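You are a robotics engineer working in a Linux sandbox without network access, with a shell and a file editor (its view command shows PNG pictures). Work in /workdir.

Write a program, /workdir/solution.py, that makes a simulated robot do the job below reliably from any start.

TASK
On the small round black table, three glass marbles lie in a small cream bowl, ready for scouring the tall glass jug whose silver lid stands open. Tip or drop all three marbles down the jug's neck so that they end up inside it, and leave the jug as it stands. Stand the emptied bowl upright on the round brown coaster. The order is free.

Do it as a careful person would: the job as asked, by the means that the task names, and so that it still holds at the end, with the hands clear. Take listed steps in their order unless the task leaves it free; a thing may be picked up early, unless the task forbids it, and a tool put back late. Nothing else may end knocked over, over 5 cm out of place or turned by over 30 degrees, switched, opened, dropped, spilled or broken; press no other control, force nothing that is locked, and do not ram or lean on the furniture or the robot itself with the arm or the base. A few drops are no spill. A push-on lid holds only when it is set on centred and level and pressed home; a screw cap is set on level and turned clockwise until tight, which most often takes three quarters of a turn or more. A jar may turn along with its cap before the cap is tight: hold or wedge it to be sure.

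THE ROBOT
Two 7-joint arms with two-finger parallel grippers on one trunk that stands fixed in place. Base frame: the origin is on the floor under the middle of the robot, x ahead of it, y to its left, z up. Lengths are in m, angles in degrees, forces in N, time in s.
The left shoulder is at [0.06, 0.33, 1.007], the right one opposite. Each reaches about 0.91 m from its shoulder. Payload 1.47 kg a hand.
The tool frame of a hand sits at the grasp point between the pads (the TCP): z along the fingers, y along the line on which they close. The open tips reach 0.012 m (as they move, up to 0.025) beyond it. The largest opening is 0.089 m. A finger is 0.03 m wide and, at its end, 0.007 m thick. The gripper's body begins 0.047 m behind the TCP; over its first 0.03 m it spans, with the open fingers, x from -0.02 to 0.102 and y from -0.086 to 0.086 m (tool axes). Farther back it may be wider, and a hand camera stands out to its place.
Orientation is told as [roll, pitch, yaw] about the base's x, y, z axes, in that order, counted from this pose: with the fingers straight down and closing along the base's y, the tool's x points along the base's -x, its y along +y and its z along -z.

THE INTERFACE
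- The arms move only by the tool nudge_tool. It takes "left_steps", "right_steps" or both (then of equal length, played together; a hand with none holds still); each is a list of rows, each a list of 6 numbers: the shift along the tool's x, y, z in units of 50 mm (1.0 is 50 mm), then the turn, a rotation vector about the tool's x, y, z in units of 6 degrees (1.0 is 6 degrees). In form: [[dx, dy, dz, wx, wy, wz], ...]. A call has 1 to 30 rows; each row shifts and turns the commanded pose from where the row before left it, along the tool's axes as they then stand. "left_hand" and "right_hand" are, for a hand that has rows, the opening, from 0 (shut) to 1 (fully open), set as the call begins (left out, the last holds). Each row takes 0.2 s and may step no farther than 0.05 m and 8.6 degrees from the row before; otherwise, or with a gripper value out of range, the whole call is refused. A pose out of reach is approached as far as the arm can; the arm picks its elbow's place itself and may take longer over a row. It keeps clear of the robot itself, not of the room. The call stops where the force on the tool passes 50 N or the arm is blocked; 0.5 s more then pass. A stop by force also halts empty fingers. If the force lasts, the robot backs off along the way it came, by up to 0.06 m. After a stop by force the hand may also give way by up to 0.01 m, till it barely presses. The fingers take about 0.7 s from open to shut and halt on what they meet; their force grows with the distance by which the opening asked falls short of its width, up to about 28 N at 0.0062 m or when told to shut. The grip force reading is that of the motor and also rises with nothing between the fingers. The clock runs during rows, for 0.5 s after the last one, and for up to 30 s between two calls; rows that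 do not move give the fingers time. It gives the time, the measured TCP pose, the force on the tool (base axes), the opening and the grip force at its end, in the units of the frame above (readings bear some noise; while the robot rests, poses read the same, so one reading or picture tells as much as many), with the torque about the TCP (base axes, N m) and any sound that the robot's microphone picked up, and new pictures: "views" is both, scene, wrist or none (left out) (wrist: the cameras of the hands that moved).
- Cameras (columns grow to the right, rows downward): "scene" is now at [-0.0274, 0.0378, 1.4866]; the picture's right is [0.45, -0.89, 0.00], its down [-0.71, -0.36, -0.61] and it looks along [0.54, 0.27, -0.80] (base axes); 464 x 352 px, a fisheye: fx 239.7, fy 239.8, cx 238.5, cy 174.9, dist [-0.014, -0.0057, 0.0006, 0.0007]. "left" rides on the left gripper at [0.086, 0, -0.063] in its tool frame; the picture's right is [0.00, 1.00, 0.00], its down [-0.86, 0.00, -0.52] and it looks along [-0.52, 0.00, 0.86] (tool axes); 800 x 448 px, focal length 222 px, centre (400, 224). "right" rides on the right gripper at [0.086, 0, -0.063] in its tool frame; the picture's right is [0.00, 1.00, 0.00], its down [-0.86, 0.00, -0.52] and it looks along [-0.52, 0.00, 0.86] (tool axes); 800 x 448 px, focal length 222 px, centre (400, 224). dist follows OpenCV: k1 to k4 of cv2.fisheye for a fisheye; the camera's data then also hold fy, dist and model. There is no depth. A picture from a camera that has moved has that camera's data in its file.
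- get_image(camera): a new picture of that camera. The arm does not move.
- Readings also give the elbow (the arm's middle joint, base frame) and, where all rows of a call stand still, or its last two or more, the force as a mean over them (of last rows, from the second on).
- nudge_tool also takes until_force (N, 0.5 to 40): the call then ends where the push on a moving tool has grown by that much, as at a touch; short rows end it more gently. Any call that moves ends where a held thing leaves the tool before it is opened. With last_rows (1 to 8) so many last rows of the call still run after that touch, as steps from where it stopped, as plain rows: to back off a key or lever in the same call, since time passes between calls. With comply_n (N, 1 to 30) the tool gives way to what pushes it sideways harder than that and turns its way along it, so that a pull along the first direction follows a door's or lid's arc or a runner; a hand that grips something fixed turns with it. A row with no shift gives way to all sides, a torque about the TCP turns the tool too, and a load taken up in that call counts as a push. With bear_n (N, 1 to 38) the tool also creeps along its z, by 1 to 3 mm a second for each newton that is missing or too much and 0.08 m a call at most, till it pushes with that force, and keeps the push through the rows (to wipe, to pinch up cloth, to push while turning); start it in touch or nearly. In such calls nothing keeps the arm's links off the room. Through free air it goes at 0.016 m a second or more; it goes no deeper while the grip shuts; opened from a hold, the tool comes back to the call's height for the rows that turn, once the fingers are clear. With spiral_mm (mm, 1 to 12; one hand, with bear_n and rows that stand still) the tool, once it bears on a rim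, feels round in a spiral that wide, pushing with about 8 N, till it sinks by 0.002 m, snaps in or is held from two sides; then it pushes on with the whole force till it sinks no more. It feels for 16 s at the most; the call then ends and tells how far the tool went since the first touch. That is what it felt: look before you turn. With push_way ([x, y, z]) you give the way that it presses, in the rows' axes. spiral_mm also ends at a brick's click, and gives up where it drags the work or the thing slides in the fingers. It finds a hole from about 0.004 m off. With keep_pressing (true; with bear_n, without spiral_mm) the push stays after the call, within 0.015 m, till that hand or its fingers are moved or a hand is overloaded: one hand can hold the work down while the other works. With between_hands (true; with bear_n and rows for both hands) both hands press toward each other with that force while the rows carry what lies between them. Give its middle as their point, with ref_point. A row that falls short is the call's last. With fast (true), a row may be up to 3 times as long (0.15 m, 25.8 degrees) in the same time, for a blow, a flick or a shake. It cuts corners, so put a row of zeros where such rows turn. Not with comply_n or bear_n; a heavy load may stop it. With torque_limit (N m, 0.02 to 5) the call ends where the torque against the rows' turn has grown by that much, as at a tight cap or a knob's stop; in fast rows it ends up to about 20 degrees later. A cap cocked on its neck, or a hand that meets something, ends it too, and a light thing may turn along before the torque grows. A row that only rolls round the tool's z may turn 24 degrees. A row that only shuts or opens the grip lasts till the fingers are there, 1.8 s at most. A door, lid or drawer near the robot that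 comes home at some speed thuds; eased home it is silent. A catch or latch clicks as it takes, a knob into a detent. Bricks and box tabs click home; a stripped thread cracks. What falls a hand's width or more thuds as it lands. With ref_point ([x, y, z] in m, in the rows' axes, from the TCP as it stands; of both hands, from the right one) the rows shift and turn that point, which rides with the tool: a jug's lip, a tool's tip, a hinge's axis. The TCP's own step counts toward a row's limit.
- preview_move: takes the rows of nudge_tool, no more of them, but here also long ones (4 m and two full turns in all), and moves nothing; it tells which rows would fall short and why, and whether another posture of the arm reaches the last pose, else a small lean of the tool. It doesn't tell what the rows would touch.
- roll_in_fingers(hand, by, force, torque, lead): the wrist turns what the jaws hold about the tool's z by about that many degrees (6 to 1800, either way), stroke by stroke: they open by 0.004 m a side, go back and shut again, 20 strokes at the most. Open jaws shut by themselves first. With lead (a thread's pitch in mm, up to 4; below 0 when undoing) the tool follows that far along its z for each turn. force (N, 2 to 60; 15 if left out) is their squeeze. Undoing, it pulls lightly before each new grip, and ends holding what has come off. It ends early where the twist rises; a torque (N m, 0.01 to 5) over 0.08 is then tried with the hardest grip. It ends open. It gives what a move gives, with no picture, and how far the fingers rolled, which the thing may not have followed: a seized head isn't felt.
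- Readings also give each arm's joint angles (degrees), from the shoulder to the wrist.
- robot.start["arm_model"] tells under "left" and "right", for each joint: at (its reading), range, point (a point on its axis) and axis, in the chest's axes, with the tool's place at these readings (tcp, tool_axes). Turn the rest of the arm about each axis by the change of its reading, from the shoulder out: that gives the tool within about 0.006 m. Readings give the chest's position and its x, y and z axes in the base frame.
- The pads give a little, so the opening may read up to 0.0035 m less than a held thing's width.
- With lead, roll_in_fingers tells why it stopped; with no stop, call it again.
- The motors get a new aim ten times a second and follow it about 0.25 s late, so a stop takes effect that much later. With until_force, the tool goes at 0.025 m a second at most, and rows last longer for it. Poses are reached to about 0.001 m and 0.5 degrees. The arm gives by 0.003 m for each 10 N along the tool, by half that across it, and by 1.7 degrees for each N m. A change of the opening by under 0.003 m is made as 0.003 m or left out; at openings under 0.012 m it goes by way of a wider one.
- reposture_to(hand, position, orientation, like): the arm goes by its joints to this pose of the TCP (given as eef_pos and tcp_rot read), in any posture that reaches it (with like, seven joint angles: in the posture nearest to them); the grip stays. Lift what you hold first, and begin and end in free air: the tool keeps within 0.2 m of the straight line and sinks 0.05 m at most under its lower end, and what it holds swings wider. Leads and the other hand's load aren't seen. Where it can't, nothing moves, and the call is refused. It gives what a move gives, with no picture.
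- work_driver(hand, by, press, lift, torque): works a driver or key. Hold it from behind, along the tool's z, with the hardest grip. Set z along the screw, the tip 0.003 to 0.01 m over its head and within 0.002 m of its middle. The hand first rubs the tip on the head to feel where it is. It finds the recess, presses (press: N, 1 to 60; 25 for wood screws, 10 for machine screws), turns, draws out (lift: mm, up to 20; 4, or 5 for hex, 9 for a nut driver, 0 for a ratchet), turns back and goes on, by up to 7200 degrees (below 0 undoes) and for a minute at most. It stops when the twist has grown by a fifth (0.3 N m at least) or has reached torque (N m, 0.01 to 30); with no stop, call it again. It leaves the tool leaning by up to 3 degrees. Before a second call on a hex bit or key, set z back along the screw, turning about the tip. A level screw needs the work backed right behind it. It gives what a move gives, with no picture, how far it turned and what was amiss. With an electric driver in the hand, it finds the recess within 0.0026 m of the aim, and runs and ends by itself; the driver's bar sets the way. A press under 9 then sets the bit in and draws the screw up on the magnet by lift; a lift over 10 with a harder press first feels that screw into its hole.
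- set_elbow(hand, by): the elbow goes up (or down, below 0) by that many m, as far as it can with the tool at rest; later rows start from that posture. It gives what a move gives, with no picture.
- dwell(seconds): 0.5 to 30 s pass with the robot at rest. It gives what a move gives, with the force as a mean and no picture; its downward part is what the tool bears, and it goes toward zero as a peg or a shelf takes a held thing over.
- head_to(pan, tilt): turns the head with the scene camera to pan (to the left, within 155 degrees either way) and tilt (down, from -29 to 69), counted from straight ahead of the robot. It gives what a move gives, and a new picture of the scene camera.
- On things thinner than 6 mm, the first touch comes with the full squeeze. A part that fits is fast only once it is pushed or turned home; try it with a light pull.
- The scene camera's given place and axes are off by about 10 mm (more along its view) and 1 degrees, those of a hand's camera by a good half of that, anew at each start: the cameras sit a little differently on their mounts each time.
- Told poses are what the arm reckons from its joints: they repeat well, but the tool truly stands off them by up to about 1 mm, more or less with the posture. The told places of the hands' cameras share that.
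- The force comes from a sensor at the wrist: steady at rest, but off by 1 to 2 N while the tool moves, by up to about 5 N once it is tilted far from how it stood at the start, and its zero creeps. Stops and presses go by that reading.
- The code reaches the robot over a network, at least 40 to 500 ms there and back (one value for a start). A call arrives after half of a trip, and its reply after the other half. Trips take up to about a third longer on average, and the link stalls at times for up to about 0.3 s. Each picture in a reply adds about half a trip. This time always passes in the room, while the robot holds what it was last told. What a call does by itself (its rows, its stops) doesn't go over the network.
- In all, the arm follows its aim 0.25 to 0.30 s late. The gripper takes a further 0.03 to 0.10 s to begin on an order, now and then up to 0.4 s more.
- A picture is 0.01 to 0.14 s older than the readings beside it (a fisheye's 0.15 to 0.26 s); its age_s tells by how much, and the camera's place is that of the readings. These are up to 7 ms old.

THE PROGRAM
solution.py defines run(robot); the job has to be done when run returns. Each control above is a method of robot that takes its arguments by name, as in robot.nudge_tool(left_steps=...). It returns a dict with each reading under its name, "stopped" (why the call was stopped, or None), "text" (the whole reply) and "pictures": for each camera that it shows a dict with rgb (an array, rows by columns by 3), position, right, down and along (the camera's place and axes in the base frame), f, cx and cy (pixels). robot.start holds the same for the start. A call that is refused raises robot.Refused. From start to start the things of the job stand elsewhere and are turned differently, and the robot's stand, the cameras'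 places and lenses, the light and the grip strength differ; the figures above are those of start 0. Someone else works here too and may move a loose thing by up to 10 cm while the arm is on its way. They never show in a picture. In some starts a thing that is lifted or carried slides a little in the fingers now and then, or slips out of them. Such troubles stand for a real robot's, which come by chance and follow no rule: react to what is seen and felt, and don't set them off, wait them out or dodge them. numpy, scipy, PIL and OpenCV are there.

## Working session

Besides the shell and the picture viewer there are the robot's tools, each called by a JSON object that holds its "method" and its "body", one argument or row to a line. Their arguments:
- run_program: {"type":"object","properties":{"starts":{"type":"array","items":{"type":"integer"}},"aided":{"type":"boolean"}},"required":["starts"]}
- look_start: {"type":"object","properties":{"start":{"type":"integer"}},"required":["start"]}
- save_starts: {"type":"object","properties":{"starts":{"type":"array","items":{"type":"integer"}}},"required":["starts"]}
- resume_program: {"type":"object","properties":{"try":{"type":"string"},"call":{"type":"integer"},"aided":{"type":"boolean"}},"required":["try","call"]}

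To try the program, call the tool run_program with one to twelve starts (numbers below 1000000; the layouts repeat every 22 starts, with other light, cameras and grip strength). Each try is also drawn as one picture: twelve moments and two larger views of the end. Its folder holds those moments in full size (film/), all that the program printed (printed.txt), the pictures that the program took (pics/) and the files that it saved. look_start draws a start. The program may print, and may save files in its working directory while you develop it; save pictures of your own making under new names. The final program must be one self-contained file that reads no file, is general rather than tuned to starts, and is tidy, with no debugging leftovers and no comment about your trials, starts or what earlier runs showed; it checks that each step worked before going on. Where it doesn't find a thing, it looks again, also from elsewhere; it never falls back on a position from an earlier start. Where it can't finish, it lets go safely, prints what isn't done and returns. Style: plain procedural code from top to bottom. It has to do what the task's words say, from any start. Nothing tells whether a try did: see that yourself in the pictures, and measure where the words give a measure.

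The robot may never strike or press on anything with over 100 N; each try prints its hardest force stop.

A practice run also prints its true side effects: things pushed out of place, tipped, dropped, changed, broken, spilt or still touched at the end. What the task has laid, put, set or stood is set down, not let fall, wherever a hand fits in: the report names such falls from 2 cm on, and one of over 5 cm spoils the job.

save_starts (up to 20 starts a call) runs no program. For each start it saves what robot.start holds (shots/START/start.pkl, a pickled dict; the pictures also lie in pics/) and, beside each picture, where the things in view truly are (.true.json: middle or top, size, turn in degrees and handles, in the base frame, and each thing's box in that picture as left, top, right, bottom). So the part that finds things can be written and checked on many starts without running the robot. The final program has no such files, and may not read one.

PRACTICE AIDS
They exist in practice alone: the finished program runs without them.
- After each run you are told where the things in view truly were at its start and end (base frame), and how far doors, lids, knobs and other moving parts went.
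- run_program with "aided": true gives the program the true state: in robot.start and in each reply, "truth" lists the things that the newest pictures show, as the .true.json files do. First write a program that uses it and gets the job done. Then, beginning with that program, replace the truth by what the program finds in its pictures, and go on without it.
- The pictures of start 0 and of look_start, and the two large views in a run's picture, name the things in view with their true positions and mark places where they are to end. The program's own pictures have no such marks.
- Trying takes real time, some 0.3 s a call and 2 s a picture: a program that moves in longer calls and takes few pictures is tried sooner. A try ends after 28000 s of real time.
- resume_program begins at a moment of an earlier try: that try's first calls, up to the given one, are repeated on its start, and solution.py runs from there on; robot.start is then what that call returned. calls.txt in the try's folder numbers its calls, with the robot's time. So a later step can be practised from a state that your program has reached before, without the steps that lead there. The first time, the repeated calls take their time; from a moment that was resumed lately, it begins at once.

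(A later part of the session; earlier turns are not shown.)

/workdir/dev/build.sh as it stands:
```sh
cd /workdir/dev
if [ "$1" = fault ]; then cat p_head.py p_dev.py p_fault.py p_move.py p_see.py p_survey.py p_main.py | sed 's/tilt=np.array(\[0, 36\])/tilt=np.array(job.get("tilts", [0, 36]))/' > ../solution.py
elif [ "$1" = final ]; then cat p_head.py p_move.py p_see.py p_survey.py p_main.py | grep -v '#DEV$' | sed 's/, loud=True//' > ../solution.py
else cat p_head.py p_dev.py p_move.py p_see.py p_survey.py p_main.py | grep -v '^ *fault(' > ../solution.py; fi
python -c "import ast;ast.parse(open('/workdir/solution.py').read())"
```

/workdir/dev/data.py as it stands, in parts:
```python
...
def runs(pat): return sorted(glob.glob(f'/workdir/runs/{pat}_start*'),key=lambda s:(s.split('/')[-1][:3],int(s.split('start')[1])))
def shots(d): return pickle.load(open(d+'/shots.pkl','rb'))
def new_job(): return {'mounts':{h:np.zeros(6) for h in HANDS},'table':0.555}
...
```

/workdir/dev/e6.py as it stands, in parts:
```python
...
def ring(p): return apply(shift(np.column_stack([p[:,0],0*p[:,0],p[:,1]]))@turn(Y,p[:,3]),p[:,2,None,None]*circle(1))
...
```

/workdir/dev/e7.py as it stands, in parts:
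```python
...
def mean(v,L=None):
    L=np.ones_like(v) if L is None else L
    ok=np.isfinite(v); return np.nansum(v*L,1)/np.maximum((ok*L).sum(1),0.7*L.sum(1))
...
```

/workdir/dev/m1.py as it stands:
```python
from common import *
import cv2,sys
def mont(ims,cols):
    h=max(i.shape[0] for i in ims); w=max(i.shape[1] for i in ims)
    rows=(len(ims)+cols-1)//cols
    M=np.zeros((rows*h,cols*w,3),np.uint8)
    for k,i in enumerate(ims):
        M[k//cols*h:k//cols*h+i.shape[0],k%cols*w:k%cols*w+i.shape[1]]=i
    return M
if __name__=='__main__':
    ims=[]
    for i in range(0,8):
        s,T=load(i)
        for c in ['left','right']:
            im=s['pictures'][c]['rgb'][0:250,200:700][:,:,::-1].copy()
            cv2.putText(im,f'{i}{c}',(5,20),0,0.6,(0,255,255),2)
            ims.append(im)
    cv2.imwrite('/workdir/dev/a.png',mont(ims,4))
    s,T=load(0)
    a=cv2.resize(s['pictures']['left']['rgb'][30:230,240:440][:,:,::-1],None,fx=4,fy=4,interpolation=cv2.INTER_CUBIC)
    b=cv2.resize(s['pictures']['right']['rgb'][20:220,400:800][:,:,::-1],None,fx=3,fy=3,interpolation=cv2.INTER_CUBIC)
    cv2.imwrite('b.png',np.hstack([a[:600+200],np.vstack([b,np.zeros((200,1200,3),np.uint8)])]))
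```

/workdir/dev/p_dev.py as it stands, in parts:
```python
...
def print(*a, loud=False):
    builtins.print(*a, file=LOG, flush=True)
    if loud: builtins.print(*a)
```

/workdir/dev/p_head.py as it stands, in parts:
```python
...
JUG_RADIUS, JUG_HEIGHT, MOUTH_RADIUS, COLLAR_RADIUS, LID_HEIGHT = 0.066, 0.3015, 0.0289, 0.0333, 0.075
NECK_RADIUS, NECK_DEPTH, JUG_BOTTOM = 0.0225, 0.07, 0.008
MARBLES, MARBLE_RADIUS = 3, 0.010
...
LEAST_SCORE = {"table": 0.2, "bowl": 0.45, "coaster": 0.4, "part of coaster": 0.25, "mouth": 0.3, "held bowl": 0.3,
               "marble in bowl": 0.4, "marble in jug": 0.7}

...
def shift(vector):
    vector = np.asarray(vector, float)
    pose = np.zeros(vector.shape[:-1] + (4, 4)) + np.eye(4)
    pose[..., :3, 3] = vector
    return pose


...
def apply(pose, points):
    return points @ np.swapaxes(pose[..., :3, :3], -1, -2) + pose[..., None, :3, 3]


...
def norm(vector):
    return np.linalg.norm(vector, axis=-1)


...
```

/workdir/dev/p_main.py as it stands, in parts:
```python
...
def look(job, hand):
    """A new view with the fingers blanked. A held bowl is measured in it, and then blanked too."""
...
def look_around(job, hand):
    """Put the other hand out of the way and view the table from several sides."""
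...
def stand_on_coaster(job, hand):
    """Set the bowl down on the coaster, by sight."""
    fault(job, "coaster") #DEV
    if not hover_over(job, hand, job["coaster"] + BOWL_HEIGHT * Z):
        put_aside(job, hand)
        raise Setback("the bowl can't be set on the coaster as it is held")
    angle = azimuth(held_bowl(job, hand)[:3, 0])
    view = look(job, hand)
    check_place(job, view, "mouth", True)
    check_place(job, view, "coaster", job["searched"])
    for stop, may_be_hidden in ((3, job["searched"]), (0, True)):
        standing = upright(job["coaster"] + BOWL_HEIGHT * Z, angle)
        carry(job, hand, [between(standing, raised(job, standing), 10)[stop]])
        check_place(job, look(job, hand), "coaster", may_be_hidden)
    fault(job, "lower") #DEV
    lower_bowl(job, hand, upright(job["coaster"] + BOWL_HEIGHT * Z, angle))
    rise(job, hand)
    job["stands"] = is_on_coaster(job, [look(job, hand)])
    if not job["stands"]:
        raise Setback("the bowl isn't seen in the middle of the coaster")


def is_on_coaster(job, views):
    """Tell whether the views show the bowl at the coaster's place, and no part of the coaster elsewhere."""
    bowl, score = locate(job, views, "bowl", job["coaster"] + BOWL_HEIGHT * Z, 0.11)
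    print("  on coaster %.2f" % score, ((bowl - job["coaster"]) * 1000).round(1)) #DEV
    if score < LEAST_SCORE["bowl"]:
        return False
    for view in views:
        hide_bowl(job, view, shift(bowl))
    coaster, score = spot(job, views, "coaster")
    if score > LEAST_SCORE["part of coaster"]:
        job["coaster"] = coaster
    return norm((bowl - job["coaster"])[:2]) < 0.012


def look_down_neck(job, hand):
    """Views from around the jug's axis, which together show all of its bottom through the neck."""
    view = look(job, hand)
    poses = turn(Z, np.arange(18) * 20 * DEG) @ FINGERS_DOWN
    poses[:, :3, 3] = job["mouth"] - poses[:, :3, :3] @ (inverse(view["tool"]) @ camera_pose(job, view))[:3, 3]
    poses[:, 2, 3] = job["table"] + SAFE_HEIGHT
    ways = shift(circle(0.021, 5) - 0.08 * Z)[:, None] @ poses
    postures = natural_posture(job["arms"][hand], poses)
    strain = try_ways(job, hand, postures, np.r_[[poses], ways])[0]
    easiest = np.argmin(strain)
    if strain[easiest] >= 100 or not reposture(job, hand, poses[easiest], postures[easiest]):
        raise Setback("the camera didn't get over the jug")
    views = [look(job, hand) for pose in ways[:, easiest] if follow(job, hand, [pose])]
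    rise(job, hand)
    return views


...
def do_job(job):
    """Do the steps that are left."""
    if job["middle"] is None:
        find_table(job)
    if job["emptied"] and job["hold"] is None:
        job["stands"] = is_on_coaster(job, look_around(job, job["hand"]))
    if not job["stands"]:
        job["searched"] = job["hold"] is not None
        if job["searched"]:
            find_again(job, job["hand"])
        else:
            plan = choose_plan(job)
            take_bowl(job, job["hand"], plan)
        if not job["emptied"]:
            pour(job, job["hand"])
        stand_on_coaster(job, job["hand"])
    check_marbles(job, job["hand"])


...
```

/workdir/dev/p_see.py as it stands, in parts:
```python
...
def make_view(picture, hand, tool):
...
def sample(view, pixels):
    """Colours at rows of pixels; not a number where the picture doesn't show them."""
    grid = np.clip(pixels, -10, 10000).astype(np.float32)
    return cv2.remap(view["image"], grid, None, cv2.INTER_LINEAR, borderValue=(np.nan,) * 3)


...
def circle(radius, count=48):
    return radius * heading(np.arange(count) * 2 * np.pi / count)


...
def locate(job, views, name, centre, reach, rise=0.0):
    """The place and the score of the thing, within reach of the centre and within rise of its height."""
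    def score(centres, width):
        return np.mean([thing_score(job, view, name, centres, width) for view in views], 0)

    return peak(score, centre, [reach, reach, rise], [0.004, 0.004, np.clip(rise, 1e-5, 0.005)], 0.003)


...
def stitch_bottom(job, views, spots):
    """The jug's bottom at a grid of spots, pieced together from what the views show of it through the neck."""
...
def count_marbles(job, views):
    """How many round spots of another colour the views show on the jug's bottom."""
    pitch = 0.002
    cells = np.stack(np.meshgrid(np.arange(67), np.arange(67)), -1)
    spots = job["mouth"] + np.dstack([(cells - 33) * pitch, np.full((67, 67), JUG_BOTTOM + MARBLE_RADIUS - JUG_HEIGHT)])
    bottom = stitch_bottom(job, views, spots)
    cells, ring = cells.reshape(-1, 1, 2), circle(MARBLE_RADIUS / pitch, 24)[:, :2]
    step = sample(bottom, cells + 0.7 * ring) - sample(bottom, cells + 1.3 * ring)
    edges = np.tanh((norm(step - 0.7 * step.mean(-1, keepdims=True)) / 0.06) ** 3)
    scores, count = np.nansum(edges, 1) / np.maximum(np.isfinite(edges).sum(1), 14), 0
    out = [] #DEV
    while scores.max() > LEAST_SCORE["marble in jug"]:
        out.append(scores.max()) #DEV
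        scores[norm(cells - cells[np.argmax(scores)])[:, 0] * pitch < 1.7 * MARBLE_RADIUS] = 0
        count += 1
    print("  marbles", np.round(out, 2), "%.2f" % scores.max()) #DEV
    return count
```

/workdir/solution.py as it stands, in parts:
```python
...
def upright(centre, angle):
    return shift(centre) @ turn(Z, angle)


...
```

View /workdir/dev/b.png

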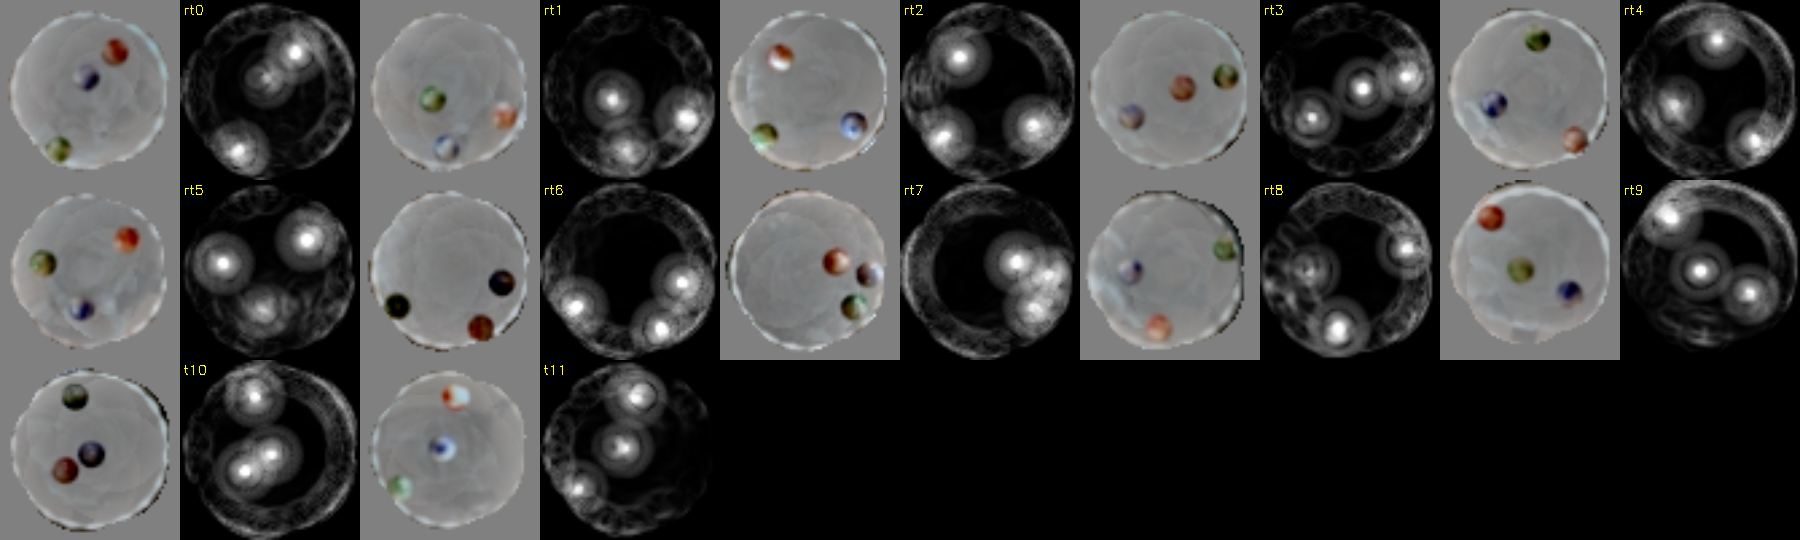

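View /workdir/dev/a.png

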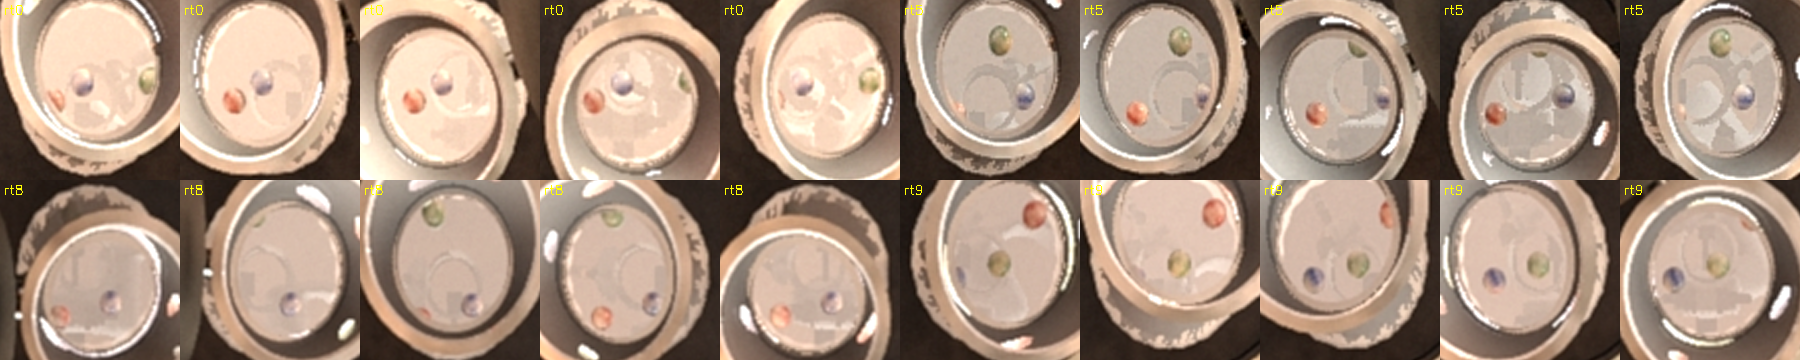

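```bash
cd /workdir/dev && cat > e17.py <<'EOF'
from data import *
import re,itertools,os
from multiprocessing import Pool
def prep(d):
    SH=shots(d); job=new_job(); log=open(d+'/log.txt').read()
    if 'marbles [' not in log: return None
    m=re.findall(r"refit (\w+) .*'mouth', (\[.*?\])\) mount \[(.*)\]",log)[-1]
    job['mounts'][m[0]]=np.array(m[2].split(),float)/1000; job['mouth']=np.array(eval(m[1]))
    V=[make_view(s['pic'],s['hand'],s['tool']) for s in SH[-5:]]
    job['mouth']=locate(job,V,'mouth',job['mouth'],0.008)[0]
    global NECK_RADIUS
    out={}
    cells = np.stack(np.meshgrid(np.arange(67), np.arange(67)), -1)
    spots = job["mouth"] + np.dstack([(cells - 33) * 0.002, np.full((67, 67), JUG_BOTTOM + MARBLE_RADIUS - JUG_HEIGHT)])
    for r in (0.0205,0.021,0.0215,0.022,0.0225):
        NECK_RADIUS=r; out[r]=stitch_bottom(job,V,spots)
    return d[14:],out
D=[x for x in Pool(4).map(prep,runs('01[012]')) if x]
cells = np.stack(np.meshgrid(np.arange(67), np.arange(67)), -1).reshape(-1,1,2); ring=circle(5,24)[:,:2]
def ev(p):
    r,inner,K,A,N,disc=p; R=[]
    for n,B in D:
        b=B[r]
        if disc:
            pts=np.r_[ring*inner,ring[::2]*inner*0.55]; step=sample(b,cells+pts)
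        else: step=sample(b,cells+inner*ring)-sample(b,cells+1.3*ring)
        e=np.tanh((norm(step-K*step.mean(-1,keepdims=True))/A)**3)
        s=np.nansum(e,1)/np.maximum(np.isfinite(e).sum(1),N*e.shape[1]/24); o=[]
        for k in range(4):
            o.append(s.max()); s[norm(cells-cells[np.argmax(s)])[:,0]<8.5]=0
        R.append(o)
    R=np.array(R); return R[:,2].min()-R[:,3].max(),p,np.sort(R[:,2])[:3].round(2),np.sort(R[:,3])[-3:].round(2)
P=list(itertools.product((0.0205,0.021,0.0215,0.022,0.0225),(0.5,0.7),(0.5,0.7,0.85),(0.04,0.06,0.08),(10,14,18),(0,1)))
res=sorted(Pool(4).map(ev,P),key=lambda x:-x[0])
print(len(D))
for x in res[:14]: print('%.2f'%x[0],*x[1:])
print(ev((0.0225,0.7,0.7,0.06,14,0)))
EOF
time python e17.py
```

```text
21
0.14 (0.0205, 0.5, 0.7, 0.06, 18, 0) [0.78 0.8  0.86] [0.61 0.63 0.65]
0.14 (0.021, 0.5, 0.7, 0.06, 18, 0) [0.78 0.8  0.86] [0.61 0.63 0.65]
0.14 (0.0215, 0.5, 0.7, 0.06, 18, 0) [0.78 0.8  0.86] [0.61 0.63 0.65]
0.14 (0.022, 0.5, 0.7, 0.06, 18, 0) [0.78 0.8  0.86] [0.61 0.63 0.65]
0.14 (0.0225, 0.5, 0.7, 0.06, 18, 0) [0.78 0.8  0.86] [0.61 0.63 0.65]
0.12 (0.0205, 0.5, 0.85, 0.04, 18, 0) [0.78 0.82 0.91] [0.63 0.63 0.66]
0.12 (0.021, 0.5, 0.85, 0.04, 18, 0) [0.78 0.82 0.91] [0.63 0.63 0.66]
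0.12 (0.0215, 0.5, 0.85, 0.04, 18, 0) [0.78 0.82 0.91] [0.63 0.63 0.66]
0.12 (0.022, 0.5, 0.85, 0.04, 18, 0) [0.78 0.82 0.91] [0.63 0.63 0.66]
0.12 (0.0225, 0.5, 0.85, 0.04, 18, 0) [0.78 0.82 0.91] [0.63 0.63 0.66]
0.08 (0.0205, 0.7, 0.7, 0.04, 18, 0) [0.83 0.91 0.92] [0.71 0.72 0.74]
0.08 (0.021, 0.7, 0.7, 0.04, 18, 0) [0.83 0.91 0.92] [0.71 0.72 0.74]
0.08 (0.0215, 0.7, 0.7, 0.04, 18, 0) [0.83 0.91 0.92] [0.71 0.72 0.74]
0.08 (0.022, 0.7, 0.7, 0.04, 18, 0) [0.83 0.91 0.92] [0.71 0.72 0.74]
(np.float64(0.02191625322614399), (0.0225, 0.7, 0.7, 0.06, 14, 0), array([0.72, 0.73, 0.74]), array([0.66, 0.69, 0.7 ]))
real	1m11.191s
user	2m9.366s
sys	0m2.923s
```

```bash
cd /workdir/dev && sed -i 's/    global NECK_RADIUS/    import data/; s/        NECK_RADIUS=r; out/        data.NECK_RADIUS=r; out/; s/0.0205,0.021,0.0215,0.022,0.0225/0.0195,0.0205,0.0215,0.0225/g; s/(0.5,0.7),(0.5,0.7,0.85),(0.04,0.06,0.08),(10,14,18),(0,1)/(0.4,0.5,0.6),(0.6,0.75),(0.04,0.05,0.06),(14,18),(0,)/' e17.py && time python e17.py
```

```text
21
0.19 (0.0225, 0.4, 0.75, 0.05, 18, 0) [0.88 0.9  0.93] [0.66 0.67 0.69]
0.15 (0.0225, 0.4, 0.6, 0.06, 18, 0) [0.92 0.93 0.98] [0.77 0.77 0.78]
0.14 (0.0225, 0.6, 0.75, 0.05, 18, 0) [0.77 0.78 0.79] [0.61 0.61 0.62]
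0.14 (0.0225, 0.4, 0.75, 0.06, 18, 0) [0.76 0.83 0.86] [0.61 0.61 0.62]
0.14 (0.0215, 0.4, 0.75, 0.06, 18, 0) [0.75 0.83 0.86] [0.58 0.58 0.61]
0.13 (0.0205, 0.4, 0.75, 0.05, 14, 0) [0.88 0.91 0.93] [0.72 0.74 0.75]
0.13 (0.0225, 0.5, 0.75, 0.05, 18, 0) [0.8  0.82 0.89] [0.63 0.64 0.67]
0.12 (0.0225, 0.4, 0.75, 0.04, 18, 0) [0.95 0.97 0.99] [0.79 0.81 0.83]
0.12 (0.0215, 0.4, 0.6, 0.06, 18, 0) [0.91 0.91 0.98] [0.77 0.78 0.79]
0.11 (0.0225, 0.5, 0.75, 0.06, 18, 0) [0.73 0.74 0.83] [0.58 0.59 0.61]
0.11 (0.0205, 0.4, 0.75, 0.04, 14, 0) [0.94 0.97 0.99] [0.81 0.83 0.83]
0.11 (0.0215, 0.5, 0.75, 0.05, 18, 0) [0.77 0.81 0.89] [0.65 0.65 0.66]
0.11 (0.0215, 0.6, 0.75, 0.04, 14, 0) [0.88 0.89 0.9 ] [0.75 0.76 0.76]
0.11 (0.0195, 0.5, 0.75, 0.04, 14, 0) [0.9  0.9  0.94] [0.77 0.79 0.79]
(np.float64(0.02191625322614399), (0.0225, 0.7, 0.7, 0.06, 14, 0), array([0.72, 0.73, 0.74]), array([0.66, 0.69, 0.7 ]))
real	0m22.553s
user	0m38.868s
sys	0m2.479s
```

```bash
cd /workdir/dev && python - <<'EOF'
def sub(path, old, new):
    s=open(path).read(); assert s.count(old)==1,(path,old,s.count(old)); open(path,'w').write(s.replace(old,new))
sub('p_see.py','cells + 0.7 * ring','cells + 0.4 * ring')
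sub('p_see.py','step - 0.7 * step.mean(-1, keepdims=True)) / 0.06','step - 0.75 * step.mean(-1, keepdims=True)) / 0.05')
sub('p_see.py','np.isfinite(edges).sum(1), 14)','np.isfinite(edges).sum(1), 18)')
sub('p_head.py','"marble in jug": 0.7}','"marble in jug": 0.77}')
sub('p_main.py','job["stands"] = is_on_coaster(job, [look(job, hand)])','job["stands"] = is_on_coaster(job, hand)')
sub('p_main.py','''def is_on_coaster(job, views):
    """Tell whether the views show the bowl at the coaster's place, and no part of the coaster elsewhere."""
''','''def is_on_coaster(job, hand):
    """Look around, and tell whether the bowl stands at the coaster's place, with no part of the coaster elsewhere."""
    views = look_around(job, hand)
''')
sub('p_main.py','''    if job["emptied"] and job["hold"] is None:
        job["stands"] = is_on_coaster(job, look_around(job, job["hand"]))
''','''    if job["emptied"] and job["hold"] is None and not job["stands"]:
        job["stands"] = is_on_coaster(job, job["hand"])
''')
sub('p_main.py','''    ways = shift(circle(0.021, 5) - 0.08 * Z)[:, None] @ poses
''','''    ways = shift(apply(upright(-0.08 * Z, job["setbacks"]), circle(0.021, 5)))[:, None] @ poses
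''')
EOF
sh build.sh final && cd .. && wc -l solution.py && awk 'length>120{print FILENAME": "FNR": "length}' solution.py; python -m pyflakes solution.py 2>&1 | head; grep -n '^# ---' -B3 solution.py | head -60
```

```text
1015 solution.py
solution.py: 23: 125
solution.py: 217: 121
solution.py: 259: 128
solution.py: 336: 129
solution.py: 338: 122
solution.py: 369: 130
solution.py: 581: 123
solution.py: 684: 129
solution.py: 695: 123
solution.py: 757: 130
solution.py: 833: 123
solution.py: 864: 130
solution.py: 876: 123
python3.13: No module named pyflakes
39-MOST_SETBACKS = 8
40-
41-
42:# ---------------------------------------------------------------- poses
--
94-FINGERS_DOWN = turn(Y, np.pi)
95-
96-
97:# ---------------------------------------------------------------- moving
--
146-    return is_near(tool_pose(job, hand), pose, 0.008, 4 * DEG)
147-
148-
149:# ---------------------------------------------------------------- arm model
--
262-    return strain, angles
263-
264-
265:# ---------------------------------------------------------------- planning
--
382-    if len(plans["cost"]) and not job["emptied"]:
383-        return {**select(plans, 0), "cost": plans["cost"][0] + 20}
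384-    return None
385:# ---------------------------------------------------------------- seeing
--
616-    return sorted(zip(poses[chosen], postures[chosen]), key=lambda choice: choice[1][6])
617-
618-
619:# ---------------------------------------------------------------- looking
--
740-    return plans[job["hand"]]
741-
742-
743:# ---------------------------------------------------------------- handling the bowl
--
972-        rise(job, hand)
973-
974-
975:# ---------------------------------------------------------------- the job
```

```bash
cd /workdir && awk 'length>120{print FNR": "$0}' solution.py
```

```text
23: LID_RINGS = ((0.040, 0.036, 0.0316, 1), (0.053, 0.032, 0.029, 0.5), (0.040, 0.036, 0.025, -0.4), (0.040, 0.036, 0.016, -0.4))
217:     balls += [[0.06 + 0.0056 * level, 0, -0.19 + 0.03 * level, 0.014] for level in range(6)] + [[0.07, 0, -0.015, 0.016]]
259:             rim = apply(goal @ inverse(hold if hold.ndim == 2 else hold[live]), BOWL_RADIUS * heading(np.arange(24) * 15 * DEG))
336:     way = np.concatenate([between(plans["bowl"] @ BACK_OFF, standing @ BACK_OFF, 10), between(standing @ BACK_OFF, standing, 2)])
338:     up, plans["angles"] = try_ways(job, hand, angles, between(standing, plans["bowl"], 14) @ plans["hold"], plans["hold"])
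369:     way = np.concatenate([between(standing, standing @ BACK_OFF, 2), between(standing, shift(0.4 * Z) @ standing, 10) @ BACK_OFF])
581:         total, count = total + np.where(seen[..., None], colours - np.median(colours[seen], 0), 0), count + seen[..., None]
684:     for names, reach, rise in ((("bowl", "coaster"), 0.18, 0), (("mouth",), 0.18, 0), (TOPS, 0.02, 0.025), (TOPS, 0.004, 0.004)):
695:         agreed = [name for (_, name, _), agrees in zip(job["sightings"], calibrate(job, hand, job["sightings"])) if agrees]
757:     return {"cost": np.zeros(1), "bowl": held_bowl(job, hand)[None], "hold": job["hold"][None], "angles": joints(job, hand)[None]}
833:     if not follow(job, hand, [standing @ BACK_OFF @ hold, standing @ shift(-0.010 * DOWN_THE_WALL) @ hold], until_force=5):
864:         if is_near(held_bowl(job, hand), shift(0.02 * Z) @ tipped(job, plan["toward"], plan["lip"], AIMING_TILT), 0.004, 4 * DEG):
876:     carry(job, hand, shift(0.025 * Z) @ tipped(job, plan["toward"], plan["lip"], np.linspace(tilts[-1], plan["tilt"], 14)))
```

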